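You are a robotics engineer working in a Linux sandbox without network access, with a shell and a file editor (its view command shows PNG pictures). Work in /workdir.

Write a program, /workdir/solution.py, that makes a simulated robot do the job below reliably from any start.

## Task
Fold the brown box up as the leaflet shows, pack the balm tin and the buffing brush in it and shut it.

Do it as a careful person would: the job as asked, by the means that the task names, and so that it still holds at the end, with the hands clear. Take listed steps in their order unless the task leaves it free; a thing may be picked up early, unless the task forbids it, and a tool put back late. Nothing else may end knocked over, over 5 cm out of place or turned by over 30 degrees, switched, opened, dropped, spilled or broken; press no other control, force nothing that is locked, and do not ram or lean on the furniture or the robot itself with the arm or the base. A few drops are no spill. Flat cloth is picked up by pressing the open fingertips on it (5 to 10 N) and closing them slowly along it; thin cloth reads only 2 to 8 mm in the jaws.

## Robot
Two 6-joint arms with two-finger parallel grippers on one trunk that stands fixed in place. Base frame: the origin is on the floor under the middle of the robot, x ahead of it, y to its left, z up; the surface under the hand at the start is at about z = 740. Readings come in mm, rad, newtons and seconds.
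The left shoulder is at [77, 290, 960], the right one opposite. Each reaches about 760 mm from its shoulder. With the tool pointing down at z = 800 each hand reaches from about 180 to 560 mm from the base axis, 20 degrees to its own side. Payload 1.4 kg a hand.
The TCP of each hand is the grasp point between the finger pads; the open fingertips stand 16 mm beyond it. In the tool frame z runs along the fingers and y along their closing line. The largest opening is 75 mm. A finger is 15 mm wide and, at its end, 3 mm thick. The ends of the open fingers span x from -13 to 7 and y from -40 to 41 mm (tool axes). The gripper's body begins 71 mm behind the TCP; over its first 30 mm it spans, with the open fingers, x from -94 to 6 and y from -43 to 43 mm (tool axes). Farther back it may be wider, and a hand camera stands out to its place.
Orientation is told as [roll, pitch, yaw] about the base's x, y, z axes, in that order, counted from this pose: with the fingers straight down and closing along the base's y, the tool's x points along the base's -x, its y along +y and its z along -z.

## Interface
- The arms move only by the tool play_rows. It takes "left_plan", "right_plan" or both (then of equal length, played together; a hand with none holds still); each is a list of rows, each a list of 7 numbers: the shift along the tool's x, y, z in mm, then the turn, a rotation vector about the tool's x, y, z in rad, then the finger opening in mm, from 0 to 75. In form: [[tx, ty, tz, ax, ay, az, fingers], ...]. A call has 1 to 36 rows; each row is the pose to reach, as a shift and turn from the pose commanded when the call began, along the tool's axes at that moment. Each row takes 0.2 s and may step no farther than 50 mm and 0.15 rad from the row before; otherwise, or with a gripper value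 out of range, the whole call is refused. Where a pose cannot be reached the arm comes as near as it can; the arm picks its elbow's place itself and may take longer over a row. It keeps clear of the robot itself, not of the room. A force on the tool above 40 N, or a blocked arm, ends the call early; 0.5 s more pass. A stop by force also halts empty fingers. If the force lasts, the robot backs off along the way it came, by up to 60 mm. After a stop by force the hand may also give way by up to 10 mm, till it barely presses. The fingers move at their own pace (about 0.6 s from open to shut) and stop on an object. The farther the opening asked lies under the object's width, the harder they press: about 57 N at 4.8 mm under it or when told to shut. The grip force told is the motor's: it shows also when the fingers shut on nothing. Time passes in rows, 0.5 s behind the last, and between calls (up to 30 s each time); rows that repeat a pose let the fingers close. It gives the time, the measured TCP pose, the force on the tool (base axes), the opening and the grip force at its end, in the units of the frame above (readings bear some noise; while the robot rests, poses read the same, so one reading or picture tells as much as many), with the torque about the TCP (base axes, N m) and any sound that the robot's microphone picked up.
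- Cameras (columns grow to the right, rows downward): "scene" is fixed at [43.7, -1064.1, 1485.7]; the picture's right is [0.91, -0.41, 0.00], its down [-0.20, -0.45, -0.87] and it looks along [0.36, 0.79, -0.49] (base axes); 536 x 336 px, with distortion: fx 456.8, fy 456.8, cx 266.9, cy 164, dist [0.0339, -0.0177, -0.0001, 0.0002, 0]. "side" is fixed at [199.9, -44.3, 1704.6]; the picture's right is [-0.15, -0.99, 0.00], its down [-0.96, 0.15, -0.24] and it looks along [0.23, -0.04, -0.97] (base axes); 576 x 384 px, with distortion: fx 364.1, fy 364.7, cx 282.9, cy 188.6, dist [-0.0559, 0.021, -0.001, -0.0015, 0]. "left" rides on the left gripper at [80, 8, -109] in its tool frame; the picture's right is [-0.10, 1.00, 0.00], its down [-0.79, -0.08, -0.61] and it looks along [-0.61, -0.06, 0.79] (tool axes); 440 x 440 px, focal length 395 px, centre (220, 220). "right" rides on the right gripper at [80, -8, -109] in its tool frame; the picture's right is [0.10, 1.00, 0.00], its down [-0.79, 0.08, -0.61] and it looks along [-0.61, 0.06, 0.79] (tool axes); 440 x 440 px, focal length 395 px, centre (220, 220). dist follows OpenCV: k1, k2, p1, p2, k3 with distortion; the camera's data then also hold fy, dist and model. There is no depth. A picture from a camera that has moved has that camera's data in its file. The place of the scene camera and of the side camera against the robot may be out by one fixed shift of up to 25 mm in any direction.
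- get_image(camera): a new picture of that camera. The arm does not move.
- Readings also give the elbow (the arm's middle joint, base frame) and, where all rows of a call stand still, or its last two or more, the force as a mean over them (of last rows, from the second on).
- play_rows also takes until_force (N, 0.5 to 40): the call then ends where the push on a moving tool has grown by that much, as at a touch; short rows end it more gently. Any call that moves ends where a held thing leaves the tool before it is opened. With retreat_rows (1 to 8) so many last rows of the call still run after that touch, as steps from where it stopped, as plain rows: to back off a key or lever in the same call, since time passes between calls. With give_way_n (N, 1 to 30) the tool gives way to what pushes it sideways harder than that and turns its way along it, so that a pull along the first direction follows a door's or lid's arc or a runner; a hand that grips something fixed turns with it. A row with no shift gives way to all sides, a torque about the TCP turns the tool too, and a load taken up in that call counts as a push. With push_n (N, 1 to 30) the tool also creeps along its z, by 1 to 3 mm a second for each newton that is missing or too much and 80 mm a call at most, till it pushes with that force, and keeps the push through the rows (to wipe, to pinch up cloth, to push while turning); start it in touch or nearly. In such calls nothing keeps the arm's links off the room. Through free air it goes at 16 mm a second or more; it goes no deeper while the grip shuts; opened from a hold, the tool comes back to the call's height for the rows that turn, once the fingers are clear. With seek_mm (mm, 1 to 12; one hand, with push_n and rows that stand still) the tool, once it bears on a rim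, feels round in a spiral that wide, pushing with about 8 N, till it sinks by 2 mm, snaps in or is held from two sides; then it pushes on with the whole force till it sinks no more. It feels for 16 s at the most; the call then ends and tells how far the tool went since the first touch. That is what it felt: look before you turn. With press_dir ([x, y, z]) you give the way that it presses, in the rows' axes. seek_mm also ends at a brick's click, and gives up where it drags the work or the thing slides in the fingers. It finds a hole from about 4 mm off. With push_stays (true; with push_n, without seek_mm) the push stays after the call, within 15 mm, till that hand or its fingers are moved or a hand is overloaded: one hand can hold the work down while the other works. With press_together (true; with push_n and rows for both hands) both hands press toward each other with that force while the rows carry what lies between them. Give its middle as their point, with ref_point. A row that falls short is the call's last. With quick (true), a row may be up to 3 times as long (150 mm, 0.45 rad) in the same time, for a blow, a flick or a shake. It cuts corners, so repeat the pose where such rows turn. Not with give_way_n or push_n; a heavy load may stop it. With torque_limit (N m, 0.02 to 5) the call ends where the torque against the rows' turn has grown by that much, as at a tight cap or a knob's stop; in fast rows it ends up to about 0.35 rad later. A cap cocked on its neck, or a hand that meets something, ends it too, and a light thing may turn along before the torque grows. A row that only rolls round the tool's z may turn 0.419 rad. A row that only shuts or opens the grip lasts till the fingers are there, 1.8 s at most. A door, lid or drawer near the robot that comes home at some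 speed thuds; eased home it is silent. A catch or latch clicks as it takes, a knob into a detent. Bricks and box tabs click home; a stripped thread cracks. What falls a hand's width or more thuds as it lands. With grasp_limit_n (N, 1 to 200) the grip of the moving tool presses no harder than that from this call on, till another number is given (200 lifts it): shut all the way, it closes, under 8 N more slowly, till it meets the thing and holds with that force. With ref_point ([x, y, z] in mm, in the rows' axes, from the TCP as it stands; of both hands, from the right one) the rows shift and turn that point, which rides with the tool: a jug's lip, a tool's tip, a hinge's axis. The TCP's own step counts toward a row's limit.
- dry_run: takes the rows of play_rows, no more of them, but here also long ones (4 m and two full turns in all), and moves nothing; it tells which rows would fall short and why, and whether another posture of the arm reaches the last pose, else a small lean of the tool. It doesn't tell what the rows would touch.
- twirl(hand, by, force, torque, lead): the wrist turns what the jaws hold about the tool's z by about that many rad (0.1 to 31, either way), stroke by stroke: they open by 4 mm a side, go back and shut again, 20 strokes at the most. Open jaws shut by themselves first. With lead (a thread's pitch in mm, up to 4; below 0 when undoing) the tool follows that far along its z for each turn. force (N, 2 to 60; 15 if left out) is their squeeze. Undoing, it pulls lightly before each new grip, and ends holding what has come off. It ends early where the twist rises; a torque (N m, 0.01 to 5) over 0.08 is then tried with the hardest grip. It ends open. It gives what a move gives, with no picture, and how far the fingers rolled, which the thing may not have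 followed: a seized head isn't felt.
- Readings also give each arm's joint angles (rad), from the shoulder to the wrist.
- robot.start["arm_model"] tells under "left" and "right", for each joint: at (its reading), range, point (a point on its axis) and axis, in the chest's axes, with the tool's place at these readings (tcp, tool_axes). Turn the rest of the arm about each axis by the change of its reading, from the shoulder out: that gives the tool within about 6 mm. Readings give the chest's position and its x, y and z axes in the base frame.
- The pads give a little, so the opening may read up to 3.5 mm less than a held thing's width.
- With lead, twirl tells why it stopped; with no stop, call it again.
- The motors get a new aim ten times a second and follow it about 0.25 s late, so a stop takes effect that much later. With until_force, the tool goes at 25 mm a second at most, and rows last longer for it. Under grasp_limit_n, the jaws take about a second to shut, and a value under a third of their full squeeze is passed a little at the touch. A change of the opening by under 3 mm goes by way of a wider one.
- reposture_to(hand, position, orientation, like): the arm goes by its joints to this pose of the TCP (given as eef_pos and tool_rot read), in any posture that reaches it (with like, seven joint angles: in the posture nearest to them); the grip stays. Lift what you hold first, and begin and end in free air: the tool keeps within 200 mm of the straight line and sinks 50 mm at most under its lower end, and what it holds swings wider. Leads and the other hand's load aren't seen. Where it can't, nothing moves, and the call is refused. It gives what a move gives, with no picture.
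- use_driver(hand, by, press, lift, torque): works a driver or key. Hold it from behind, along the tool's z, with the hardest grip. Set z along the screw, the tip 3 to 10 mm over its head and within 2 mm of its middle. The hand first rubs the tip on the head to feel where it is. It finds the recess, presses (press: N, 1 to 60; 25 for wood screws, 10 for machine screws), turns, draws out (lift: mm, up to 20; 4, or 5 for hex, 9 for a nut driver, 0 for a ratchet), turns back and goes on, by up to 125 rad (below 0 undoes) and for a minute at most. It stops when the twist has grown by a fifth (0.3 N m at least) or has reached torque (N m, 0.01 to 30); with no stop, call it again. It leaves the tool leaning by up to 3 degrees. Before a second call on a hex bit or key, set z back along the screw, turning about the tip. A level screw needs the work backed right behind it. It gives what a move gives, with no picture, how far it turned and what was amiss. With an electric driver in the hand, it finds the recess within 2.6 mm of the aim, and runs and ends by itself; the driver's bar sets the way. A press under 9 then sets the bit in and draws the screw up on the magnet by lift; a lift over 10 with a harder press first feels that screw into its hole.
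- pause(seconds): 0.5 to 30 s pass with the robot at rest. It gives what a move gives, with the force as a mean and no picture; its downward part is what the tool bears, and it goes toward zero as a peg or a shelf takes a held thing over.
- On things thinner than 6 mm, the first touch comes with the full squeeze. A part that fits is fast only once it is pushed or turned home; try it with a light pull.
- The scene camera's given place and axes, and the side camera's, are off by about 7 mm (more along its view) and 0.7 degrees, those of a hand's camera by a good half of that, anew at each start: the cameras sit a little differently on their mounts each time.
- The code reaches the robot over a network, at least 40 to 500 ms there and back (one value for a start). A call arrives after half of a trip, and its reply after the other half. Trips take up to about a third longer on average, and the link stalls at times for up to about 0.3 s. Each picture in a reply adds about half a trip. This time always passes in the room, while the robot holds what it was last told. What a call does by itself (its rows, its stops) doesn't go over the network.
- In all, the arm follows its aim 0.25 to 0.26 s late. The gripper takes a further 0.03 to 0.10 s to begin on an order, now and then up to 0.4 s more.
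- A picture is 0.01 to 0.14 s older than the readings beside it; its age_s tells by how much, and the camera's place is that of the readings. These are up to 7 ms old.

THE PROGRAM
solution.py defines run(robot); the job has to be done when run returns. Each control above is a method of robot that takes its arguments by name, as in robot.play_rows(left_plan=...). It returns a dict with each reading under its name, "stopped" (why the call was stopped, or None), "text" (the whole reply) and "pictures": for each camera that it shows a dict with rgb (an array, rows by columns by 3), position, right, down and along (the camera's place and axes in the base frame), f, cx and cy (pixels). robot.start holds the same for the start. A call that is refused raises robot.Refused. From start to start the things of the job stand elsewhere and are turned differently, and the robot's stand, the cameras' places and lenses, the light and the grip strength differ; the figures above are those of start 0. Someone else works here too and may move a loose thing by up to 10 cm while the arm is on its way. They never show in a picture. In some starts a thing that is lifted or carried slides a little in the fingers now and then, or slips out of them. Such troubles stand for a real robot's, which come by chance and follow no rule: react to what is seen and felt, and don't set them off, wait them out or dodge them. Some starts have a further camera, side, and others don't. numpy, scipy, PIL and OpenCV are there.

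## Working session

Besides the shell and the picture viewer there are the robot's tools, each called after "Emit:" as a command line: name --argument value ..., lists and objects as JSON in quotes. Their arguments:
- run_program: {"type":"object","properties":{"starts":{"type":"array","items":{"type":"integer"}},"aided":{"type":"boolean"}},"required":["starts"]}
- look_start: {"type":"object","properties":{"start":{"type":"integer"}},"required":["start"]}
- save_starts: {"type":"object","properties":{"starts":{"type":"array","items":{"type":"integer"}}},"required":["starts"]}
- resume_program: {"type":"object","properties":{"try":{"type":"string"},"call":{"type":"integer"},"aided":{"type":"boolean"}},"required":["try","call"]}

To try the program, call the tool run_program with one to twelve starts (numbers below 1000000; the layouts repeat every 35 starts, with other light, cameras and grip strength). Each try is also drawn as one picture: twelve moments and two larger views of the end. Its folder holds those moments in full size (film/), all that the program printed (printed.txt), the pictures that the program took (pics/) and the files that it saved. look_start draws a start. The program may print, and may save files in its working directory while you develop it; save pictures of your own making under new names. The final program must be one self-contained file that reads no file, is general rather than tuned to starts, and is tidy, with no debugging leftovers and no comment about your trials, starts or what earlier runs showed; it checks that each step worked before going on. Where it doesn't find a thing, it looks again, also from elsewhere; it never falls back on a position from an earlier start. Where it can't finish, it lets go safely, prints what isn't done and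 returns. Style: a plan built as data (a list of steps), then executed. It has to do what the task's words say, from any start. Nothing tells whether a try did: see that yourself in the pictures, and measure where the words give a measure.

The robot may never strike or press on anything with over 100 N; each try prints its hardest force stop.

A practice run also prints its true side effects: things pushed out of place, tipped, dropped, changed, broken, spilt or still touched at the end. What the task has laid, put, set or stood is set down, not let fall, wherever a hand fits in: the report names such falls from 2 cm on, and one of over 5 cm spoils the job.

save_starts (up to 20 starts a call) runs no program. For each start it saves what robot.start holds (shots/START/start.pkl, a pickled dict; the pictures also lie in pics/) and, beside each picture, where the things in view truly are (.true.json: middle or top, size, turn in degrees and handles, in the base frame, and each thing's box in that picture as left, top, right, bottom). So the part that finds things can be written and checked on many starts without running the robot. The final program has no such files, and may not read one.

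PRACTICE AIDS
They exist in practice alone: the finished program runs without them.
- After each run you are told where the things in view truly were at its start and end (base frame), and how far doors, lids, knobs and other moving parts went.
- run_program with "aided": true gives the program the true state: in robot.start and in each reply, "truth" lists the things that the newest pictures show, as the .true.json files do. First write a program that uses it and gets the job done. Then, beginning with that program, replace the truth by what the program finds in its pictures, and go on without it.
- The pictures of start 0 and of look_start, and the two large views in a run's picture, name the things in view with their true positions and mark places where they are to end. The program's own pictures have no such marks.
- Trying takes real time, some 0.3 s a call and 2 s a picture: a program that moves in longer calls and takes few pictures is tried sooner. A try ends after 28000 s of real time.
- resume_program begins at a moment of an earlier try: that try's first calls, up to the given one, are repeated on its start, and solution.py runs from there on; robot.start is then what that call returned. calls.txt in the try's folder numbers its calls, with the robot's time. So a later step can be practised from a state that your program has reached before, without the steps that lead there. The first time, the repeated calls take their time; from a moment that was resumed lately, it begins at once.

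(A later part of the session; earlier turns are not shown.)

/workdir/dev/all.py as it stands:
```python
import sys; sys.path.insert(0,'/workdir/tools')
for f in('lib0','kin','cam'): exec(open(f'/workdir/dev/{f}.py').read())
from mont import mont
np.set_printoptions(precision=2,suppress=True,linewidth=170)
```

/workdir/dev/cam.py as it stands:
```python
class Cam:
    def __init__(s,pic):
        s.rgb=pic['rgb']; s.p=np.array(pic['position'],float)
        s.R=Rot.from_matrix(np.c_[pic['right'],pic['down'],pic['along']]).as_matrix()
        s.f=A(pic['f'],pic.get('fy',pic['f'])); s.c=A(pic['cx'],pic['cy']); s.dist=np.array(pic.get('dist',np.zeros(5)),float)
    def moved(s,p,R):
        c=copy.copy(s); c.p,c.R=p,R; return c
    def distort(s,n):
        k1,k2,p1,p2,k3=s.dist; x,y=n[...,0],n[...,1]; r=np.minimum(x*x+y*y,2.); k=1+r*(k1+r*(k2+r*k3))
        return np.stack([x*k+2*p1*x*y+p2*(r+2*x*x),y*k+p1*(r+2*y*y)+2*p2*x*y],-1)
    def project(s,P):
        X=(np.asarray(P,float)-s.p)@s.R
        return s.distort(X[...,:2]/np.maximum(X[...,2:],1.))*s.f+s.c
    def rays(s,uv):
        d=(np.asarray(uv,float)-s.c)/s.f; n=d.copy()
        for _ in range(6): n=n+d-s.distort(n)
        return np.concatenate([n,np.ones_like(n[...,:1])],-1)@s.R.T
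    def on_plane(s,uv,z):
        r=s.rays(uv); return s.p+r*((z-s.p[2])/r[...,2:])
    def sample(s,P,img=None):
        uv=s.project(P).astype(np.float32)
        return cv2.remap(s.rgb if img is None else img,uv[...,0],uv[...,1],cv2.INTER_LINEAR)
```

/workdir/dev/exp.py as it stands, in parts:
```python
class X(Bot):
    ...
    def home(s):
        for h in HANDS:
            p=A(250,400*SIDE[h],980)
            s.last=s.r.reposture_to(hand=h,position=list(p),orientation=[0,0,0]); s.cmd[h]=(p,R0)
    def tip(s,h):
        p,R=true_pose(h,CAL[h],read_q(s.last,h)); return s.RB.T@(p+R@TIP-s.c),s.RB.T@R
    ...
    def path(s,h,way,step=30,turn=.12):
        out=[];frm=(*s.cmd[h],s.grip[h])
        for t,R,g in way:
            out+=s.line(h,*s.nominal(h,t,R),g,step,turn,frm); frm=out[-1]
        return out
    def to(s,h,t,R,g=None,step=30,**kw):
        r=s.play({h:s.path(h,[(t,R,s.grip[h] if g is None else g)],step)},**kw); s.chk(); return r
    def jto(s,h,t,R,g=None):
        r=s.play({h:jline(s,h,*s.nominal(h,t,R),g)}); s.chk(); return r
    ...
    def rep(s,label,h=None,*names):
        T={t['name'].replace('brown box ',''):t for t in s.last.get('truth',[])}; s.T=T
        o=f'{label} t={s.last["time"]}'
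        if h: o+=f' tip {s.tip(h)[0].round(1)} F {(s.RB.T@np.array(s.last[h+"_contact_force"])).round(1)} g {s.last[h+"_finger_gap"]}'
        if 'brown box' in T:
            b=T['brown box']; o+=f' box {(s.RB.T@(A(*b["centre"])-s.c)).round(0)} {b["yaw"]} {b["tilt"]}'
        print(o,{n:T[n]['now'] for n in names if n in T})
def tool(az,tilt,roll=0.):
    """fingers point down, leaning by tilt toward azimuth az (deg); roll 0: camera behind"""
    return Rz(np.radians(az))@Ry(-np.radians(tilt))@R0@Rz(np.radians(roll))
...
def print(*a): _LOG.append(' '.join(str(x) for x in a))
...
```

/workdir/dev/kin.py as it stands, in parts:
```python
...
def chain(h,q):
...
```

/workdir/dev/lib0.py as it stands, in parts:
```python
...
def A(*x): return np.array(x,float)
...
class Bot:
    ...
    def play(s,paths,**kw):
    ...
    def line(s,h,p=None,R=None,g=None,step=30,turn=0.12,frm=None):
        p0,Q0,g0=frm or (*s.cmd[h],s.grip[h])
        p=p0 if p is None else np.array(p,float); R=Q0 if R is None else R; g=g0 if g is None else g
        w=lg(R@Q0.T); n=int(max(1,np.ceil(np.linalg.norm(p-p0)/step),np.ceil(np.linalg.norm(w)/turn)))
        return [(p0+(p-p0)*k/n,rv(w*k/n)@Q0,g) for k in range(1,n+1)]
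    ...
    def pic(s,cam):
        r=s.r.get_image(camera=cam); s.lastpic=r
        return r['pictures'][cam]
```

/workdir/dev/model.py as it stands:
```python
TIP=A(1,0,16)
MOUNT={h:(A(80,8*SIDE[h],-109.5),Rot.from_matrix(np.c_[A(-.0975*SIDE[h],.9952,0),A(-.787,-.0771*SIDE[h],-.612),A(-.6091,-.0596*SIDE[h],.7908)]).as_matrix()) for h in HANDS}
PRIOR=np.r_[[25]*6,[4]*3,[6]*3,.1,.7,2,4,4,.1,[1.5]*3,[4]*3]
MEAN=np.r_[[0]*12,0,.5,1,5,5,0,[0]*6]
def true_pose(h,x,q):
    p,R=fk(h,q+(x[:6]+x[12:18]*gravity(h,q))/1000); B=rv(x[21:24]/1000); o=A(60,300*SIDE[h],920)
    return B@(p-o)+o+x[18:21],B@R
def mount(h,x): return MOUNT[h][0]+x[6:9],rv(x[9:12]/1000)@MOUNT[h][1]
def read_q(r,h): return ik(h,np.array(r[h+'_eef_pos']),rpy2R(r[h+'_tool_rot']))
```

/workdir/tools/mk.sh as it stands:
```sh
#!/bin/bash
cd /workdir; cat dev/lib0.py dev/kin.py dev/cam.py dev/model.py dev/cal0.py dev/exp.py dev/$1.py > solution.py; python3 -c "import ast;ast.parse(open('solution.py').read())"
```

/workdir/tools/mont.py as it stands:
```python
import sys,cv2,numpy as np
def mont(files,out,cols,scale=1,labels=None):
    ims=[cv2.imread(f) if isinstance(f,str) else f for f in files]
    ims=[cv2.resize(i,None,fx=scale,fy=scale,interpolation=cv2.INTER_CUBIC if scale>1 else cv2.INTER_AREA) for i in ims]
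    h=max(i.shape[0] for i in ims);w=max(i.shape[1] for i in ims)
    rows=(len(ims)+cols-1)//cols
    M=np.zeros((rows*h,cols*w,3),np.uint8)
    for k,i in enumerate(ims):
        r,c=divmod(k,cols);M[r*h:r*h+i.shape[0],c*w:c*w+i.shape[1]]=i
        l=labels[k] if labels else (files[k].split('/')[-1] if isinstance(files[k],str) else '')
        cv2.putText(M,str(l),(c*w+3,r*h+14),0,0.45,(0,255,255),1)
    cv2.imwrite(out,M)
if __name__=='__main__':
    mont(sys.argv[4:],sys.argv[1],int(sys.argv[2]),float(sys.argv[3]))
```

```bash
cd /workdir; python3 - <<'E'
exec(open('dev/all.py').read())
import glob
S=pickle.load(open(sorted(glob.glob('runs/*'))[-1]+'/store.pkl','rb'))
last=None
for i,(l,qc,q,F,M) in enumerate(S):
    p,R,pts,ax=chain('right',q)
    T=-np.array([a@(np.cross(p-c,F)/1000+M) for a,c in zip(ax,pts)])
    if l.strip() : print(f'{l:12s}',((qc-q)*1000).round(0).astype(int),T.round(2),'moved',((q-last)*1000).round(0).astype(int) if last is not None else '')
    last=q
print(q,pts)
E
```

```text
jto          [  5  -7   6 -37  -5  14] [-0.09  0.46  0.38 -0.   -0.03  0.04] moved 
down fast    [  2   5  14 -50  -4  10] [ 0.24  0.47  0.68  0.27 -0.19  0.06] moved [   0  185   68 -227   -1   -1]
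up slow      [ 0 -5 -1 13 -6  6] [-0.24 -0.64 -0.53 -0.02  0.12 -0.01] moved [  -1 -191  -64  241    0    1]
down slow    [ -3   2   5 -18  -5   7] [-0.06  0.51  0.46  0.15 -0.    0.03] moved [   5  195   74 -254   -1    1]
down 2       [ -2   7   3 -17  -6   7] [ 0.04  0.31 -0.17 -0.22 -0.06  0.03] moved [-2  4  1 -5 -1 -2]
up 2         [-2 -1  0 -6 -7  5] [ 0.14  0.03  0.94  0.59 -0.09  0.02] moved [ 0 -2  2  0  1  2]
x-5          [-1  5 -1  1 -5  9] [ 0.2  -0.03 -0.81 -0.53 -0.16  0.05] moved [  2   9 -19  -2  -1  -1]
x-40         [ 2  6 -1  6  4 11] [-0.01 -0.22 -1.13 -0.64  0.04  0.01] moved [  15  113 -164   43   -1   14]
y+40         [ -3   6  -9  16  -9 -11] [-0.08  0.32 -0.28 -0.24  0.03 -0.08] moved [-136   21  -24    9  -46 -107]
y-40         [ 3 -6  5 -8  8 14] [ 0.16 -0.64 -0.07  0.1  -0.09  0.07] moved [134 -10  20   2  42 105]
x+45         [-5 -1  0 -9 -4 -9] [-0.13  0.17  1.06  0.6   0.11 -0.05] moved [ -13 -134  189  -53    1    2]
same         [-4 -1  0 -9 -3 -8] [-0.07  0.2   1.11  0.63  0.08 -0.09] moved [0 0 1 0 0 0]
same         [-4 -1  0 -9 -3 -8] [-0.22  0.05  0.83  0.52  0.18 -0.08] moved [0 0 0 0 0 0]
same         [-4 -1  0 -9 -3 -8] [-0.15  0.5   1.28  0.67  0.12 -0.06] moved [0 0 0 0 0 0]
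near         [  0   1   2 -12  -1  -5] [-0.09  0.5   0.6   0.25  0.08 -0.04] moved [ -3  64  11 -77  -3  -3]
press        [ -4  17   6 -44  -4  -7] [ 0.28  6.29  1.08 -0.61 -0.1  -0.01] moved [  4  28   1 -13   3   2]
(165, 0, -3) [ -4  14   4 -17  -3  -8] [-0.13  5.82  1.68 -0.06  0.09 -0.06] moved [ -3  -9  22 -35  -2  -1]
(170, 0, -3) [ -3  15   7   0   0 -11] [-0.26  4.74  2.28  0.55  0.21 -0.14] moved [ -4 -13  17 -25  -4   0]
(160, 6, -3) [ -3  17   1 -37  17 -20] [-0.57  5.63  0.46 -0.86  0.54 -0.23] moved [-21  27 -42  63 -28  -9]
(160, -6, -3) [0 0 0 0 0 0] [ 0.19  4.38  1.02 -0.28 -0.14  0.03] moved [ 36 -14  -4   9  46  10]
(160, 0, -3) [0 0 0 0 0 0] [ 0.21  4.4   0.83 -0.34 -0.07  0.  ] moved [-16   1   7 -12 -24  -8]
up           [0 0 0 0 0 0] [ 0.05  1.26  0.11 -0.14 -0.02 -0.03] moved [ 0 -3 -1  1  0  0]
[ 0.43  0.25  2.64 -0.18  1.53 -0.14] [[  60.   -300.    960.  ]
 [  78.18 -291.66  960.  ]
 [ 137.37 -264.48 1215.84]
 [ 246.01 -214.6   993.73]
 [ 274.31 -201.61  926.6 ]
 [ 274.31 -201.61  926.6 ]]
```

```bash
cd /workdir; cat >> dev/exp.py <<'E'
def low(R,g):
    """lowest fingertip corner, relative to TIP"""
    return min((R@(A(x,s*y,16)-TIP))[2] for x in(-4,6.5) for s in(-1,1) for y in(g/2,g/2+3))
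def fz(b,h): return b.last[h+'_contact_force'][2]
def touch(b,h,t,R,g,want=6.,z0=0.,k=4.):
    """t: TIP xy; lowers the lowest corner onto height z0; returns commanded TIP"""
    t=A(t[0],t[1],z0-low(R,g)); c=t+A(0,0,4)
    b.to(h,c,R,g,step=8); b.last=b.r.pause(seconds=.5)
    c=c+(t+A(0,0,2)-b.tip(h)[0]); b.to(h,c,R,g)
    for i in range(8):
        F=fz(b,h)
        if F>want-1.5: break
        e=t-b.tip(h)[0]; c=c+A(e[0]*.5*(i<2),e[1]*.5*(i<2),-min(1.2,(want-F)/k)); b.to(h,c,R,g)
    return c
E
cat > dev/e6.py <<'E'
def main(b,robot):
    b.home(); b.pic('side'); N=('right side','right front ear')
    RL=tool(100,25); b.jto('left',A(-10,-20,40),RL,0)
    touch(b,'left',(-10,-20),RL,0,12,2.7,2); b.rep('hold','left')
    h='right'
    for tilt,g,push in((40,40,8),(25,40,8),(10,40,8),(10,40,14),(40,40,14),(55,40,10)):
        R=tool(180,tilt,90); s=-np.sign(R[2,1]); f=R@A(0,s*g/2,0)   # inner edge of the lower finger from TIP
        b.jto(h,A(140,0,25)-f,R,g)
        c=touch(b,h,(A(139,0,0)-f)[:2],R,g); b.rep(f'--- {tilt} {g} {push} touch f={(b.tip(h)[0]+f).round(1)}',h,*N)
        b.to(h,c+A(-4-push,0,.5),R,g,step=3); b.rep(f'push f={(b.tip(h)[0]+f).round(1)}',h,*N)
        for z in(2,5,10):
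            b.to(h,c+A(-4-push,0,z),R,g,step=2); b.rep(f'up{z} f={(b.tip(h)[0]+f).round(1)}',h,*N)
        b.pic('right')
        b.to(h,c+A(15,0,14),R,g,step=6); b.rep('back',h,*N)
E
tools/mk.sh e6
```

```text
(no output)
```

Emit:
run_program --starts '[0]' --aided true

```text
start 0: the program ran to its end; ended at 111 s after 92 calls; force stops 4, the hardest at 55 N; side effects: none; picture: runs/008_start0/film.png
truly, at the start (base frame, mm): brown box middle [440.0, -101.0, 741.0], turned -148.0 degrees; balm tin middle [366.0, 123.0, 752.0], turned 37.0 degrees; brown box inside top [441.0, -103.0, 743.0], turned -148.0 degrees; buffing brush middle [637.0, 54.0, 754.0], turned 19.0 degrees; brown box right side middle [344.0, -161.0, 741.0], turned to 0.0 degrees (shut 90.0, open 0.0); brown box right front ear middle [294.0, -81.0, 741.0], turned to -0.0 degrees (shut 90.0, open 0.0); brown box inner wall middle [364.0, 19.0, 741.0], turned to 0.0 degrees (shut 90.0, open 0.0); brown box wall top middle [377.0, -1.0, 741.0], turned to -0.0 degrees (shut 90.0, open 0.0); brown box right back ear middle [394.0, -240.0, 741.0], turned to 0.0 degrees (shut 90.0, open 0.0); brown box front wall middle [391.0, -22.0, 741.0], turned to -0.0 degrees (shut 90.0, open 0.0); brown box left front ear middle [485.0, 39.0, 741.0], turned to -0.0 degrees (shut 90.0, open 0.0); brown box back wall middle [490.0, -180.0, 741.0], turned to -0.0 degrees (shut 90.0, open 0.0); brown box right lid wing middle [450.0, -312.0, 741.0], turned to 0.0 degrees (shut 90.0, open 0.0); brown box lid middle [536.0, -255.0, 741.0], turned to 0.0 degrees (shut 90.0, open 0.0); brown box left side middle [536.0, -41.0, 741.0], turned to 0.0 degrees (shut 90.0, open 0.0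); brown box left back ear middle [585.0, -120.0, 741.0], turned to 0.0 degrees (shut 90.0, open 0.0)
truly, at the end (base frame, mm): brown box middle [454.0, -96.0, 742.0], turned -149.0 degrees; balm tin middle [366.0, 123.0, 752.0], turned 37.0 degrees; brown box inside top [455.0, -98.0, 743.0], turned -149.0 degrees; buffing brush middle [637.0, 54.0, 754.0], turned 19.0 degrees; brown box right side middle [357.0, -154.0, 742.0], turned to -0.0 degrees (shut 90.0, open 0.0); brown box front wall middle [406.0, -16.0, 742.0], turned to 0.0 degrees (shut 90.0, open 0.0); brown box wall top middle [393.0, 5.0, 742.0], turned to -0.0 degrees (shut 90.0, open 0.0); brown box right back ear middle [404.0, -234.0, 742.0], turned to 0.0 degrees (shut 90.0, open 0.0); brown box right front ear middle [308.0, -72.0, 742.0], turned to 0.0 degrees (shut 90.0, open 0.0); brown box inner wall middle [381.0, 26.0, 742.0], turned to -0.0 degrees (shut 90.0, open 0.0); brown box back wall middle [502.0, -176.0, 742.0], turned to -0.0 degrees (shut 90.0, open 0.0); brown box left side middle [551.0, -38.0, 742.0], turned to 0.0 degrees (shut 90.0, open 0.0); brown box left front ear middle [502.0, 43.0, 742.0], turned to 0.0 degrees (shut 90.0, open 0.0); brown box left back ear middle [598.0, -118.0, 742.0], turned to 0.0 degrees (shut 90.0, open 0.0); brown box right lid wing middle [459.0, -307.0, 742.0], turned to 0.0 degrees (shut 90.0, open 0.0); brown box lid middle [546.0, -252.0, 742.0], turned to 0.0 degrees (shut 90.0, open 0.0)
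truly, parts that move: brown box right side turns from 90 (shut) to 0 (open) degrees: 0 at the start, 0 to 0 on the way, -0 at the end; brown box right front ear turns from 90 (shut) to 0 (open) degrees: -0 at the start, -0 to -0 on the way, 0 at the end; brown box inner wall turns from 90 (shut) to 0 (open) degrees: 0 at the start, 0 to 0 on the way, -0 at the end; brown box wall top turns from 90 (shut) to 0 (open) degrees: -0 at the start, -0 to -0 on the way, -0 at the end; brown box right back ear turns from 90 (shut) to 0 (open) degrees: 0 at the start, 0 to 0 on the way, 0 at the end; brown box front wall turns from 90 (shut) to 0 (open) degrees: -0 at the start, -0 to -0 on the way, 0 at the end; brown box left front ear turns from 90 (shut) to 0 (open) degrees: -0 at the start, -0 to -0 on the way, 0 at the end; brown box back wall turns from 90 (shut) to 0 (open) degrees: -0 at the start, -0 to -0 on the way, -0 at the end
```

```bash
cd /workdir; cat > tools/log.sh <<'E'
#!/bin/bash
cd /workdir; cat $(ls -d runs/* | tail -1)/log.txt | sed "s/\. / /g; s/  */ /g; s/\[ /[/g; s/ \]/]/g; s/\.\]/]/g; s/'//g; s/right /R/g; s/left /L/g"; echo
E
chmod +x tools/log.sh; tools/log.sh
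```

```text
hold t=17.6 tip [-9 -18.6 3.9] F [1.8 -7.6 12] g 0.0 box [-0 1 1] -148.0 0 {}
--- 40 40 8 touch f=[138.9 -0.4 1.9] t=25.9 tip [123.6 -0.4 14.8] F [6.2 2.2 11.6] g 40.0 box [-0 1 1] -148.0 0 {Rside: 0.0, Rfront ear: 0.0}
STOPPED stopped in row 4 (Rhand): the force on the tool passed its limit at 48 N (the readings are from after the stop); the commanded pose is now the measured one
push f=[138.9 -0.5 1.7] t=27.4 tip [123.5 -0.5 14.6] F [5.4 3.1 11.4] g 40.0 box [-0 1 1] -148.0 0 {Rside: 0.0, Rfront ear: 0.0}
STOPPED stopped in row 6 (Rhand): the force on the tool passed its limit at 52 N (the readings are from after the stop); the commanded pose is now the measured one
up2 f=[138.7 -0.5 1.7] t=29.2 tip [123.4 -0.5 14.5] F [7.3 3.7 11.7] g 40.0 box [-0 1 1] -148.0 0 {Rside: 0.0, Rfront ear: 0.0}
STOPPED stopped in row 8 (Rhand): the force on the tool passed its limit at 47 N (the readings are from after the stop); the commanded pose is now the measured one
up5 f=[138.3 -0.7 1.1] t=31.6 tip [123 -0.7 14] F [8.4 4.1 11.6] g 40.0 box [-0 1 1] -148.0 0 {Rside: 0.0, Rfront ear: 0.0}
up10 f=[126.6 -0.3 11] t=34.1 tip [111.3 -0.3 23.8] F [-0.3 0.5 0.9] g 39.8 box [-1 2 2] -148.0 0 {Rside: 0.0, Rfront ear: 0.0}
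back t=36.1 tip [136.7 0.5 26.6] F [-2.2 -0 -2.4] g 39.8 box [-1 2 2] -148.0 0 {Rside: 0.0, Rfront ear: 0.0}
--- 25 40 8 touch f=[138.7 -0.2 1.7] t=44.4 tip [120.6 -0.2 10.2] F [1.3 0.6 4.9] g 39.8 box [-1 2 2] -148.0 0 {Rside: 0.0, Rfront ear: 0.0}
push f=[137.5 -1.7 0.1] t=46.1 tip [119.4 -1.7 8.6] F [14.6 4.3 27.4] g 40.1 box [-1 2 2] -148.0 0 {Rside: 0.0, Rfront ear: 0.0}
up2 f=[137.4 -1.4 0.5] t=47.0 tip [119.2 -1.4 9] F [11.1 3.3 20.1] g 40.1 box [-1 2 2] -148.0 0 {Rside: 0.0, Rfront ear: 0.0}
up5 f=[137 -1.3 1.3] t=48.2 tip [118.9 -1.3 9.8] F [3.9 2.5 4.2] g 40.4 box [-1 2 2] -148.0 0 {Rside: 0.0, Rfront ear: 0.0}
up10 f=[125 1.9 9.7] t=49.4 tip [106.8 1.9 18.1] F [0.8 0.2 -3.1] g 40.0 box [-3 2 2] -148.0 0 {Rside: 0.0, Rfront ear: 0.0}
back t=51.4 tip [135.4 2.8 20.8] F [-2.5 0.1 -1.8] g 40.0 box [-3 2 2] -148.0 0 {Rside: 0.0, Rfront ear: 0.0}
--- 10 40 8 touch f=[138.6 -0.3 1.2] t=57.9 tip [118.9 -0.3 4.7] F [3 1.1 6] g 40.0 box [-3 2 2] -148.0 0 {Rside: 0.0, Rfront ear: 0.0}
push f=[137.6 -1.2 0.2] t=59.6 tip [117.9 -1.2 3.7] F [6.4 0.2 6.6] g 40.2 box [-3 2 2] -148.0 0 {Rside: 0.0, Rfront ear: 0.0}
up2 f=[137.5 -1.1 0.6] t=60.4 tip [117.8 -1.1 4.1] F [-0.7 1.9 2.2] g 40.2 box [-3 2 2] -148.0 0 {Rside: 0.0, Rfront ear: 0.0}
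up5 f=[130.9 -0.1 2.6] t=61.5 tip [111.2 -0.1 6.1] F [1.3 0.6 -2.5] g 40.2 box [-3 2 2] -148.0 0 {Rside: 0.0, Rfront ear: 0.0}
up10 f=[126.4 1.1 8.7] t=62.8 tip [106.7 1.1 12.1] F [0.6 1.3 -2.7] g 40.2 box [-6 2 2] -149.0 0 {Rside: 0.0, Rfront ear: 0.0}
back t=64.8 tip [135.1 0.2 16.7] F [-2.5 -0.2 -2.1] g 40.2 box [-6 2 2] -149.0 0 {Rside: 0.0, Rfront ear: 0.0}
--- 10 40 14 touch f=[139.1 -0.1 0.6] t=70.9 tip [119.4 -0.1 4.1] F [3.7 -0.3 9.5] g 40.2 box [-6 2 2] -149.0 0 {Rside: 0.0, Rfront ear: 0.0}
push f=[137.4 -1.5 -0.9] t=73.0 tip [117.7 -1.5 2.6] F [7.7 2.1 11.8] g 40.6 box [-6 2 2] -149.0 0 {Rside: 0.0, Rfront ear: 0.0}
up2 f=[137.2 -1.5 -0.5] t=73.8 tip [117.5 -1.5 3] F [6.9 2 7.7] g 40.6 box [-6 2 2] -149.0 0 {Rside: 0.0, Rfront ear: 0.0}
up5 f=[128.6 0.2 1.1] t=75.0 tip [108.9 0.2 4.6] F [1.1 -0.3 -0.8] g 40.0 box [-6 2 2] -149.0 0 {Rside: 0.0, Rfront ear: 0.0}
up10 f=[118.7 1.9 6.9] t=76.3 tip [99 1.9 10.4] F [0.4 -0 -2.2] g 40.0 box [-14 3 2] -149.0 0 {Rside: -0.0, Rfront ear: 0.0}
back t=78.4 tip [134 2.7 14.1] F [-2.5 -0.3 -2.1] g 40.0 box [-14 3 2] -149.0 0 {Rside: -0.0, Rfront ear: 0.0}
--- 40 40 14 touch f=[138.7 -0.4 2] t=86.2 tip [123.4 -0.4 14.8] F [2.6 1 7.7] g 40.0 box [-14 3 2] -149.0 0 {Rside: -0.0, Rfront ear: 0.0}
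STOPPED stopped in row 5 (Rhand): the force on the tool passed its limit at 55 N (the readings are from after the stop); the commanded pose is now the measured one
push f=[138.5 -1.1 1.6] t=88.1 tip [123.1 -1.1 14.5] F [3.6 1.5 8.3] g 39.8 box [-14 3 2] -149.0 0 {Rside: -0.0, Rfront ear: 0.0}
up2 f=[121 0.2 8.8] t=90.6 tip [105.7 0.2 21.6] F [1.7 0.2 -3.9] g 39.8 box [-14 3 2] -149.0 0 {Rside: -0.0, Rfront ear: 0.0}
up5 f=[120.2 1.9 10.4] t=91.7 tip [104.8 1.9 23.2] F [-1.5 0 -2.6] g 39.8 box [-14 3 2] -149.0 0 {Rside: -0.0, Rfront ear: 0.0}
up10 f=[120.2 1.8 15.5] t=93.0 tip [104.9 1.8 28.3] F [-1.4 0.8 -3.9] g 39.8 box [-14 3 2] -149.0 0 {Rside: -0.0, Rfront ear: 0.0}
back t=95.2 tip [139.7 0.8 29.3] F [-1.2 0.7 -3] g 39.8 box [-14 3 2] -149.0 0 {Rside: -0.0, Rfront ear: 0.0}
MARGIN R[127.53 0 22.84] [0.11 0.8 2.98 -1.55 1.22 1.28]
MARGIN R[127.21 -1.52 19.78] [0.11 0.83 2.97 -1.58 1.22 1.28]
MARGIN R[127.12 -1.86 18.58] [0.12 0.84 2.97 -1.59 1.23 1.28]
MARGIN R[127.22 -2.07 17.75] [0.12 0.85 2.97 -1.6 1.23 1.29]
!! Rhand out of reach, approached as far as the arm can: row 1 (row 1: joint 4 at its end (1 is at the shoulder); short by 3.0 mm and 0.0 rad)
MARGIN R[127.22 -2.07 17.18] [0.12 0.85 2.97 -1.6 1.23 1.29]
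MARGIN R[127.22 -2.07 16.13] [0.12 0.86 2.97 -1.61 1.23 1.29]
MARGIN R[127.22 -2.07 14.98] [0.12 0.87 2.96 -1.62 1.23 1.29]
--- 55 40 10 touch f=[138.4 1.6 2.3] t=104.3 tip [126.9 1.6 18.6] F [0.3 0.4 4.6] g 39.8 box [-14 3 2] -149.0 0 {Rside: -0.0, Rfront ear: 0.0}
MARGIN R[113.22 -2.07 15.48] [0.15 0.83 2.92 -1.54 1.25 1.31]
push f=[121.8 -0.2 5.4] t=106.0 tip [110.3 -0.2 21.7] F [2.3 0.2 -4.8] g 39.8 box [-14 3 2] -149.0 0 {Rside: -0.0, Rfront ear: 0.0}
up2 f=[122.4 -0.1 5.7] t=107.0 tip [111 -0.1 22.1] F [0.7 0 -6] g 39.8 box [-14 3 2] -149.0 0 {Rside: -0.0, Rfront ear: 0.0}
up5 f=[121.9 0.9 8.8] t=108.1 tip [110.4 0.9 25.2] F [0.6 -0.2 -5] g 39.8 box [-14 3 2] -149.0 0 {Rside: -0.0, Rfront ear: 0.0}
up10 f=[121.9 1.3 14.4] t=109.3 tip [110.4 1.3 30.8] F [0.5 -0.9 -4.2] g 39.8 box [-14 3 2] -149.0 0 {Rside: -0.0, Rfront ear: 0.0}
MARGIN R[142.22 -2.07 28.98] [0.08 0.79 3.04 -1.6 1.19 1.26]
back t=111.3 tip [141.4 0.3 32.1] F [-1.1 -0.8 0.7] g 39.8 box [-14 3 2] -149.0 0 {Rside: -0.0, Rfront ear: 0.0}
```

```bash
cd /workdir; cat > dev/e7.py <<'E'
def main(b,robot):
    b.home(); b.pic('side'); N=('right side',)
    RL=tool(100,25); b.jto('left',A(-10,-20,40),RL,0)
    touch(b,'left',(-10,-20),RL,0,16,2.7,2); b.rep('hold','left')
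    h='right'
    for tilt,g,dg in((10,60,20),(25,60,14),(0,60,20),(40,60,10)):
        R=tool(180,tilt,90); s=-np.sign(R[2,1]) if tilt else np.sign(R[0,1]); f=R@A(0,s*g/2,0)
        ex=135+(b.RB.T@(A(*b.T['brown box']['centre'])-b.c))[0]
        fin=lambda:(b.tip(h)[0]+b.tip(h)[1]@A(0,s*b.last[h+'_finger_gap']/2,0)).round(1)
        b.jto(h,A(140,0,25)-f,R,g)
        c=touch(b,h,(A(ex+2,0,0)-f)[:2],R,g,5,0.7); b.rep(f'--- {tilt} {g} touch f={fin()}',h,*N)
        b.play({h:b.line(h,g=g-dg)*3}); b.rep(f'close f={fin()}',h,*N)
        for z in(2,5,10):
            b.to(h,c+A(-z*.5,0,z),R,g-dg,step=2); b.rep(f'up{z} f={fin()}',h,*N)
        b.pic('right')
        b.to(h,c+A(20,0,14),R,g,step=6); b.rep('back','left',*N)
E
tools/mk.sh e7
```

```text
(no output)
```

Emit:
run_program --starts '[0]' --aided true

```text
start 0: the program ran to its end; ended at 78 s after 67 calls; force stops 0; side effects: kit box is still touched; picture: runs/009_start0/film.png
truly, at the start (base frame, mm): brown box middle [440.0, -101.0, 741.0], turned -148.0 degrees; balm tin middle [366.0, 123.0, 752.0], turned 37.0 degrees; brown box inside top [441.0, -103.0, 743.0], turned -148.0 degrees; buffing brush middle [637.0, 54.0, 754.0], turned 19.0 degrees; brown box right side middle [344.0, -161.0, 741.0], turned to 0.0 degrees (shut 90.0, open 0.0); brown box right front ear middle [294.0, -81.0, 741.0], turned to -0.0 degrees (shut 90.0, open 0.0); brown box inner wall middle [364.0, 19.0, 741.0], turned to 0.0 degrees (shut 90.0, open 0.0); brown box wall top middle [377.0, -1.0, 741.0], turned to -0.0 degrees (shut 90.0, open 0.0); brown box right back ear middle [394.0, -240.0, 741.0], turned to 0.0 degrees (shut 90.0, open 0.0); brown box front wall middle [391.0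, -22.0, 741.0], turned to -0.0 degrees (shut 90.0, open 0.0); brown box left front ear middle [485.0, 39.0, 741.0], turned to -0.0 degrees (shut 90.0, open 0.0); brown box back wall middle [490.0, -180.0, 741.0], turned to -0.0 degrees (shut 90.0, open 0.0); brown box right lid wing middle [450.0, -312.0, 741.0], turned to 0.0 degrees (shut 90.0, open 0.0); brown box lid middle [536.0, -255.0, 741.0], turned to 0.0 degrees (shut 90.0, open 0.0); brown box left side middle [536.0, -41.0, 741.0], turned to 0.0 degrees (shut 90.0, open 0.0); brown box left back ear middle [585.0, -120.0, 741.0], turned to 0.0 degrees (shut 90.0, open 0.0)
truly, at the end (base frame, mm): brown box middle [444.0, -103.0, 741.0], turned -148.0 degrees; balm tin middle [366.0, 123.0, 752.0], turned 37.0 degrees; brown box inside top [445.0, -104.0, 743.0], turned -148.0 degrees; buffing brush middle [637.0, 54.0, 754.0], turned 19.0 degrees; brown box right side middle [348.0, -163.0, 741.0], turned to 0.0 degrees (shut 90.0, open 0.0); brown box front wall middle [394.0, -24.0, 741.0], turned to 0.0 degrees (shut 90.0, open 0.0); brown box wall top middle [381.0, -3.0, 742.0], turned to -0.0 degrees (shut 90.0, open 0.0); brown box right front ear middle [297.0, -82.0, 742.0], turned to 0.0 degrees (shut 90.0, open 0.0); brown box left side middle [540.0, -42.0, 742.0], turned to 0.0 degrees (shut 90.0, open 0.0); brown box right back ear middle [398.0, -241.0, 742.0], turned to 0.1 degrees (shut 90.0, open 0.0); brown box inner wall middle [368.0, 18.0, 742.0], turned to -0.0 degrees (shut 90.0, open 0.0); brown box back wall middle [494.0, -181.0, 741.0], turned to 0.0 degrees (shut 90.0, open 0.0); brown box left front ear middle [488.0, 38.0, 742.0], turned to 0.0 degrees (shut 90.0,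 open 0.0); brown box left back ear middle [589.0, -121.0, 742.0], turned to 0.0 degrees (shut 90.0, open 0.0); brown box right lid wing middle [455.0, -313.0, 742.0], turned to -0.0 degrees (shut 90.0, open 0.0); brown box lid middle [541.0, -256.0, 742.0], turned to 0.0 degrees (shut 90.0, open 0.0)
truly, parts that move: brown box right side turns from 90 (shut) to 0 (open) degrees: 0 at the start, 0 to 0.2 on the way, 0 at the end; brown box right front ear turns from 90 (shut) to 0 (open) degrees: -0 at the start, -0 to -0 on the way, 0 at the end; brown box inner wall turns from 90 (shut) to 0 (open) degrees: 0 at the start, 0 to 0 on the way, -0 at the end; brown box wall top turns from 90 (shut) to 0 (open) degrees: -0 at the start, -0 to -0 on the way, -0 at the end; brown box right back ear turns from 90 (shut) to 0 (open) degrees: 0 at the start, 0 to 0.1 on the way, 0.1 at the end; brown box front wall turns from 90 (shut) to 0 (open) degrees: -0 at the start, -0 to -0 on the way, 0 at the end; brown box left front ear turns from 90 (shut) to 0 (open) degrees: -0 at the start, -0 to -0 on the way, 0 at the end; brown box back wall turns from 90 (shut) to 0 (open) degrees: -0 at the start, -0 to -0 on the way, 0 at the end
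```

```bash
cd /workdir; tools/log.sh
```

```text
hold t=18.5 tip [-9.5 -19.9 3.3] F [1.7 -9.4 14] g 0.0 box [1 1 1] -148.0 0 {}
--- 10 60 touch f=[138.2 -0.5 1] t=27.1 tip [108.4 -0.7 6] F [4 -0.2 3.9] g 60.4 box [-0 1 1] -148.0 0 {Rside: 0.0}
close f=[133.5 -0.8 2.1] t=28.6 tip [113.6 -0.9 5] F [1.6 0.4 1.6] g 40.2 box [-1 2 1] -148.0 0 {Rside: 0.2}
up2 f=[133.1 -1.3 2.7] t=29.7 tip [113.1 -1.4 5.6] F [4.4 -0.6 -0.3] g 40.4 box [-1 2 1] -148.0 0 {Rside: 0.2}
up5 f=[132.2 -1.7 4.4] t=30.8 tip [112.3 -1.8 7.3] F [0.8 0.5 -3] g 40.2 box [-1 2 1] -148.0 0 {Rside: 0.0}
up10 f=[120.8 1.4 10.5] t=32.1 tip [101 1.3 13.9] F [0.4 0.5 -2.9] g 40.2 box [-1 2 1] -148.0 0 {Rside: 0.0}
back t=34.0 tip [-9.9 -18.7 3.4] F [0.9 -6.3 13.9] g 0.0 box [-1 2 1] -148.0 0 {Rside: 0.0}
--- 25 60 touch f=[135.5 0.1 1.4] t=43.2 tip [108.2 0.2 13.9] F [2.9 -0.6 7.1] g 60.0 box [-1 2 1] -148.0 0 {Rside: 0.0}
close f=[133.2 0.3 2.7] t=44.7 tip [112.2 0.4 12] F [1.1 -1.2 2.5] g 46.0 box [-2 2 1] -148.0 0 {Rside: 0.1}
up2 f=[132.8 -1 3.3] t=45.8 tip [111.7 -1 12.6] F [0.8 1.3 -2.6] g 46.0 box [-2 2 1] -148.0 0 {Rside: 0.1}
up5 f=[129.4 -0.1 6.8] t=46.9 tip [108.4 -0.1 16.3] F [-0.2 0.1 -3.1] g 46.3 box [-2 2 1] -148.0 0 {Rside: 0.0}
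up10 f=[123.4 0.9 12.6] t=48.2 tip [102.4 0.7 22.5] F [0 -0.4 -2.7] g 46.3 box [-2 2 1] -148.0 0 {Rside: 0.0}
back t=50.2 tip [-10.4 -17.8 3.4] F [0.3 -3.5 12.4] g 0.0 box [-2 2 1] -148.0 0 {Rside: 0.0}
--- 0 60 touch f=[136.4 -0.2 3.5] t=55.1 tip [106.4 -0.4 3.3] F [3.8 0.2 5] g 60.0 box [-2 2 1] -148.0 0 {Rside: 0.0}
close f=[123.8 -0.3 3.1] t=56.6 tip [103.8 -0.4 3.1] F [3.6 -0.3 5.6] g 40.1 box [-2 2 1] -148.0 0 {Rside: 0.0}
up2 f=[122.7 0.3 3.8] t=57.7 tip [102.8 0.2 3.8] F [4 0.4 0.8] g 39.7 box [-2 2 1] -148.0 0 {Rside: 0.0}
up5 f=[120.4 0.4 6.1] t=58.8 tip [100.5 0.3 6.1] F [1.2 -0.6 -0.7] g 39.7 box [-2 2 1] -148.0 0 {Rside: 0.0}
up10 f=[120.7 0.3 7.6] t=60.2 tip [100.9 0.2 7.6] F [-0.2 0.2 -2.3] g 39.7 box [-2 2 1] -148.0 0 {Rside: 0.0}
back t=62.1 tip [-10.4 -17.6 3.4] F [-0.5 -2.5 13.2] g 0.0 box [-2 2 1] -148.0 0 {Rside: 0.0}
--- 40 60 touch f=[135.4 -0.7 2.2] t=71.2 tip [112.3 -0.9 21.3] F [2.4 1 6.8] g 59.9 box [-1 3 1] -148.0 0 {Rside: 0.0}
close f=[132.6 -1.2 3.9] t=72.7 tip [113.4 -1.4 19.7] F [3.4 -0.2 4.3] g 49.8 box [-3 3 1] -148.0 0 {Rside: -0.0}
up2 f=[132.1 -0.6 4.8] t=73.8 tip [112.8 -0.7 20.5] F [1.2 0.1 -4.4] g 49.8 box [-2 4 1] -148.0 0 {Rside: 0.0}
up5 f=[128.4 0.4 9.7] t=74.9 tip [109.4 0.2 25.8] F [0.7 0.2 -3.7] g 49.8 box [-2 4 1] -148.0 0 {Rside: 0.0}
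up10 f=[125 1.1 15.1] t=76.3 tip [106 0.8 31.2] F [0.8 -0.5 -4.1] g 49.8 box [-2 4 1] -148.0 0 {Rside: 0.0}
back t=78.3 tip [-10.3 -17.1 3.7] F [-0.4 -3.6 13.8] g 0.0 box [-2 4 1] -148.0 0 {Rside: 0.0}
```

```bash
cd /workdir; cat > dev/e8.py <<'E'
def main(b,robot):
    b.home(); b.pic('side'); N=('right side',)
    RL=tool(100,25); b.jto('left',A(-10,-20,40),RL,0)
    touch(b,'left',(-10,-20),RL,0,25,2.7,2); b.rep('hold','left')
    h='right'
    edge=lambda:135+(b.RB.T@(A(*b.T['brown box']['centre'])-b.c))[0]
    fin=lambda:(b.tip(h)[0]+b.tip(h)[1]@A(0,s*b.last[h+'_finger_gap']/2,0)).round(1)
    for tilt,g,dg in((10,74,50),(25,74,40)):
        R=tool(180,tilt,90); s=np.sign(R[0,1]); f=R@A(0,s*g/2,0)
        b.jto(h,A(140,0,25)-f,R,g)
        c=touch(b,h,(A(edge()+1.5,0,0)-f)[:2],R,g,5,0.7); b.rep(f'--- {tilt} {g} touch f={fin()}',h,*N)
        dz=dg/2*np.sin(np.radians(tilt))*.6
        b.play({h:b.path(h,[(c-A(0,0,dz*k/5),R,g-dg*k/5) for k in range(1,6)])}); b.rep(f'close f={fin()}',h,*N)
        for z in(2,4,7,10,15):
            b.to(h,c+A(0,0,z-dz),R,g-dg,step=2); b.rep(f'up{z} f={fin()}',h,*N)
        b.pic('right')
        b.to(h,c+A(20,0,14),R,g,step=6); b.rep('back','left',*N)
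    # pinch across the crease
    g=72; R=tool(180,2.2,90); s=np.sign(R[0,1]); f=R@A(0,s*g/2,0)
    b.jto(h,A(140,0,25)-f,R,g)
    c=touch(b,h,(A(edge()+2,0,0)-f)[:2],R,g,14,0.7); b.rep(f'--- pinch f={fin()}',h,*N)
    b.play({h:b.line(h,g=64)*3}); b.rep(f'close f={fin()} {b.last["right_grip_force"]}',h,*N)
    inner=c-R@A(0,s*32,0)
    for a in(2,4,7,11,16):
        R=tool(180,2.2-a,90); gg=62-a*.3
        b.to(h,inner+R@A(0,s*gg/2,0),R,gg); b.rep(f'tilt {a} f={fin()} {b.last["right_grip_force"]}',h,*N)
    b.pic('right')
    b.to(h,c+A(0,0,30),R,75,step=6); b.rep('back','left',*N)
E
tools/mk.sh e8
```

```text
(no output)
```

Emit:
run_program --starts '[0]' --aided true

```text
start 0: the program ran to its end; ended at 72 s after 63 calls; force stops 0; side effects: kit box is still touched; picture: runs/010_start0/film.png
truly, at the start (base frame, mm): brown box middle [440.0, -101.0, 741.0], turned -148.0 degrees; balm tin middle [366.0, 123.0, 752.0], turned 37.0 degrees; brown box inside top [441.0, -103.0, 743.0], turned -148.0 degrees; buffing brush middle [637.0, 54.0, 754.0], turned 19.0 degrees; brown box right side middle [344.0, -161.0, 741.0], turned to 0.0 degrees (shut 90.0, open 0.0); brown box right front ear middle [294.0, -81.0, 741.0], turned to -0.0 degrees (shut 90.0, open 0.0); brown box inner wall middle [364.0, 19.0, 741.0], turned to 0.0 degrees (shut 90.0, open 0.0); brown box wall top middle [377.0, -1.0, 741.0], turned to -0.0 degrees (shut 90.0, open 0.0); brown box right back ear middle [394.0, -240.0, 741.0], turned to 0.0 degrees (shut 90.0, open 0.0); brown box front wall middle [391.0, -22.0, 741.0], turned to -0.0 degrees (shut 90.0, open 0.0); brown box left front ear middle [485.0, 39.0, 741.0], turned to -0.0 degrees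 (shut 90.0, open 0.0); brown box back wall middle [490.0, -180.0, 741.0], turned to -0.0 degrees (shut 90.0, open 0.0); brown box right lid wing middle [450.0, -312.0, 741.0], turned to 0.0 degrees (shut 90.0, open 0.0); brown box lid middle [536.0, -255.0, 741.0], turned to 0.0 degrees (shut 90.0, open 0.0); brown box left side middle [536.0, -41.0, 741.0], turned to 0.0 degrees (shut 90.0, open 0.0); brown box left back ear middle [585.0, -120.0, 741.0], turned to 0.0 degrees (shut 90.0, open 0.0)
truly, at the end (base frame, mm): brown box middle [448.0, -102.0, 741.0], turned -148.0 degrees; balm tin middle [366.0, 123.0, 752.0], turned 37.0 degrees; brown box inside top [449.0, -103.0, 743.0], turned -148.0 degrees; buffing brush middle [637.0, 54.0, 754.0], turned 19.0 degrees; brown box right side middle [352.0, -161.0, 742.0], turned to 1.4 degrees (shut 90.0, open 0.0); brown box front wall middle [399.0, -23.0, 742.0], turned to 0.0 degrees (shut 90.0, open 0.0); brown box wall top middle [386.0, -1.0, 742.0], turned to -0.0 degrees (shut 90.0, open 0.0); brown box right front ear middle [302.0, -80.0, 742.0], turned to 0.2 degrees (shut 90.0, open 0.0); brown box right back ear middle [401.0, -240.0, 742.0], turned to 0.1 degrees (shut 90.0, open 0.0); brown box left side middle [544.0, -43.0, 742.0], turned to 0.0 degrees (shut 90.0, open 0.0); brown box inner wall middle [373.0, 19.0, 742.0], turned to -0.0 degrees (shut 90.0, open 0.0); brown box back wall middle [497.0, -181.0, 742.0], turned to 0.2 degrees (shut 90.0, open 0.0); brown box left front ear middle [494.0, 38.0, 742.0], turned to -0.0 degrees (shut 90.0, open 0.0); brown box left back ear middle [593.0, -121.0, 742.0], turned to 0.1 degrees (shut 90.0, open 0.0); brown box right lid wing middle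 [457.0, -313.0, 742.0], turned to 0.0 degrees (shut 90.0, open 0.0); brown box lid middle [543.0, -256.0, 742.0], turned to -0.2 degrees (shut 90.0, open 0.0)
truly, parts that move: brown box right side turns from 90 (shut) to 0 (open) degrees: 0 at the start, 0 to 6.4 on the way, 1.4 at the end; brown box right front ear turns from 90 (shut) to 0 (open) degrees: -0 at the start, -0 to 0.2 on the way, 0.2 at the end; brown box inner wall turns from 90 (shut) to 0 (open) degrees: 0 at the start, 0 to 0 on the way, -0 at the end; brown box wall top turns from 90 (shut) to 0 (open) degrees: -0 at the start, -0 to -0 on the way, -0 at the end; brown box right back ear turns from 90 (shut) to 0 (open) degrees: 0 at the start, 0 to 0.1 on the way, 0.1 at the end; brown box front wall turns from 90 (shut) to 0 (open) degrees: -0 at the start, -0 to -0 on the way, 0 at the end; brown box left front ear turns from 90 (shut) to 0 (open) degrees: -0 at the start, -0 to -0 on the way, -0 at the end; brown box back wall turns from 90 (shut) to 0 (open) degrees: -0 at the start, -0 to 0.2 on the way, 0.2 at the end
```

```bash
cd /workdir; tools/log.sh; python3 tools/mont.py v/a.png 3 1.2 $(ls $(ls -d runs/* | tail -1)/pics/*_right.png | grep -v 000_)
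```

```text
hold t=18.5 tip [-9.2 -18.6 3] F [1.4 -9.5 15.2] g 0.0 box [-1 3 1] -148.0 0 {}
--- 10 74 touch f=[135.5 0.2 0.8] t=28.9 tip [98.5 0 7.2] F [0.5 0.3 5.2] g 75.1 box [-1 3 1] -148.0 0 {Rside: 0.0}
close f=[129.3 -1 1] t=30.9 tip [116.7 -1.1 2.1] F [8.4 -0.7 8.1] g 25.3 box [-4 4 1] -148.0 0 {Rside: 0.0}
up2 f=[129.1 -1.1 1.4] t=31.8 tip [116.5 -1.2 2.7] F [1.3 1.3 2.1] g 25.3 box [-4 4 1] -148.0 0 {Rside: 0.0}
up4 f=[129.4 -0.9 1.7] t=32.7 tip [117 -1 3] F [1.4 2.1 -0.5] g 24.9 box [-4 4 1] -148.0 0 {Rside: 0.3}
up7 f=[128.9 -1.2 3.8] t=33.8 tip [116.9 -1.3 5.1] F [-0.9 1.7 -4] g 24.0 box [-4 4 1] -148.0 0 {Rside: 2.9}
up10 f=[128.8 -0.8 6.5] t=34.9 tip [116.8 -0.9 7.8] F [1.6 0.4 -4.1] g 24.0 box [-4 4 1] -148.0 0 {Rside: 6.4}
up15 f=[112.2 1.1 13.1] t=36.1 tip [100.6 1 15] F [-0 0.5 -3] g 23.7 box [-5 4 1] -148.0 0 {Rside: 0.5}
back t=37.9 tip [-11.4 -16.6 3.6] F [0.1 -4.8 13.6] g 0.0 box [-5 4 1] -148.0 0 {Rside: 0.5}
--- 25 74 touch f=[131 0.1 3.2] t=44.4 tip [97.4 -0.2 18.6] F [1.3 -0.1 3.9] g 73.8 box [-5 4 1] -148.0 0 {Rside: -0.0}
close f=[114.6 0.1 6.9] t=46.9 tip [99.3 0.1 13.9] F [2.6 0.2 2.8] g 33.7 box [-5 5 1] -148.0 0 {Rside: 0.0}
up2 f=[112.8 0.4 7.8] t=47.8 tip [97.5 0.4 14.8] F [1.3 -0.1 -0.7] g 33.7 box [-5 5 1] -148.0 0 {Rside: 0.0}
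up4 f=[111 1.8 10.4] t=48.8 tip [95.8 1.8 17.5] F [-1.2 0.5 -2.7] g 33.7 box [-5 5 1] -148.0 0 {Rside: 0.0}
up7 f=[110.4 0.5 12.8] t=49.9 tip [95.2 0.4 19.9] F [-1.2 0.6 -2.5] g 33.7 box [-5 5 1] -148.0 0 {Rside: 0.0}
up10 f=[110.8 0 16.5] t=51.0 tip [95.6 -0.1 23.7] F [-2.4 0.8 -3.7] g 33.7 box [-5 5 1] -148.0 0 {Rside: 0.0}
up15 f=[111.8 0.1 20.2] t=52.3 tip [96.6 -0 27.3] F [-0.3 0.9 -3] g 33.7 box [-5 5 1] -148.0 0 {Rside: 0.0}
back t=54.1 tip [-11.9 -16.1 3.6] F [-0.1 -3.7 12.7] g 0.0 box [-5 5 1] -148.0 0 {Rside: 0.0}
--- pinch f=[132.2 -0.4 -0] t=63.4 tip [95.4 -0.8 1.1] F [3.5 1.6 13.3] g 73.6 box [-5 5 1] -148.0 0 {Rside: 0.0}
close f=[128.8 -0.6 0.2] 14.6 t=64.9 tip [95.8 -0.9 1.1] F [6.2 2 15.8] g 66.0 box [-6 5 1] -148.0 0 {Rside: 0.9}
tilt 2 f=[128.5 -0.4 0.5] 13.6 t=66.3 tip [96.8 -0.8 1.2] F [6.1 1.8 15.4] g 63.5 box [-6 5 1] -148.0 0 {Rside: 1.6}
tilt 4 f=[128.5 -0.4 0.5] 13.6 t=67.2 tip [96.8 -0.8 1.2] F [6.3 2 15] g 63.5 box [-6 5 1] -148.0 0 {Rside: 1.6}
!! Rhand out of reach, approached as far as the arm can: row 1 (row 1: the arm would meet the other arm; short by 2.0 mm and 0.052 rad)
tilt 7 f=[128.5 -0.4 0.5] 13.9 t=68.1 tip [96.8 -0.8 1.2] F [5.9 1.6 15.3] g 63.5 box [-6 5 1] -148.0 0 {Rside: 1.6}
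!! Rhand out of reach, approached as far as the arm can: row 1 (row 1: the arm would meet the other arm; short by 3.0 mm and 0.07 rad)
tilt 11 f=[128.6 -0.4 1] 11.3 t=69.5 tip [98.4 -0.8 1.5] F [4.5 3.2 15.7] g 60.4 box [-6 5 1] -148.0 0 {Rside: 2.2}
!! Rhand out of reach, approached as far as the arm can: row 1 (row 1: the arm would meet the other arm; short by 3.0 mm and 0.087 rad)
tilt 16 f=[128.6 -0.4 1] 11.4 t=70.5 tip [98.4 -0.8 1.5] F [2.8 3.2 15.9] g 60.4 box [-6 5 1] -148.0 0 {Rside: 2.2}
back t=72.2 tip [-12.5 -15.4 3.5] F [-0.1 -3.4 12.9] g 0.0 box [-6 5 1] -148.0 0 {Rside: 1.4}
```

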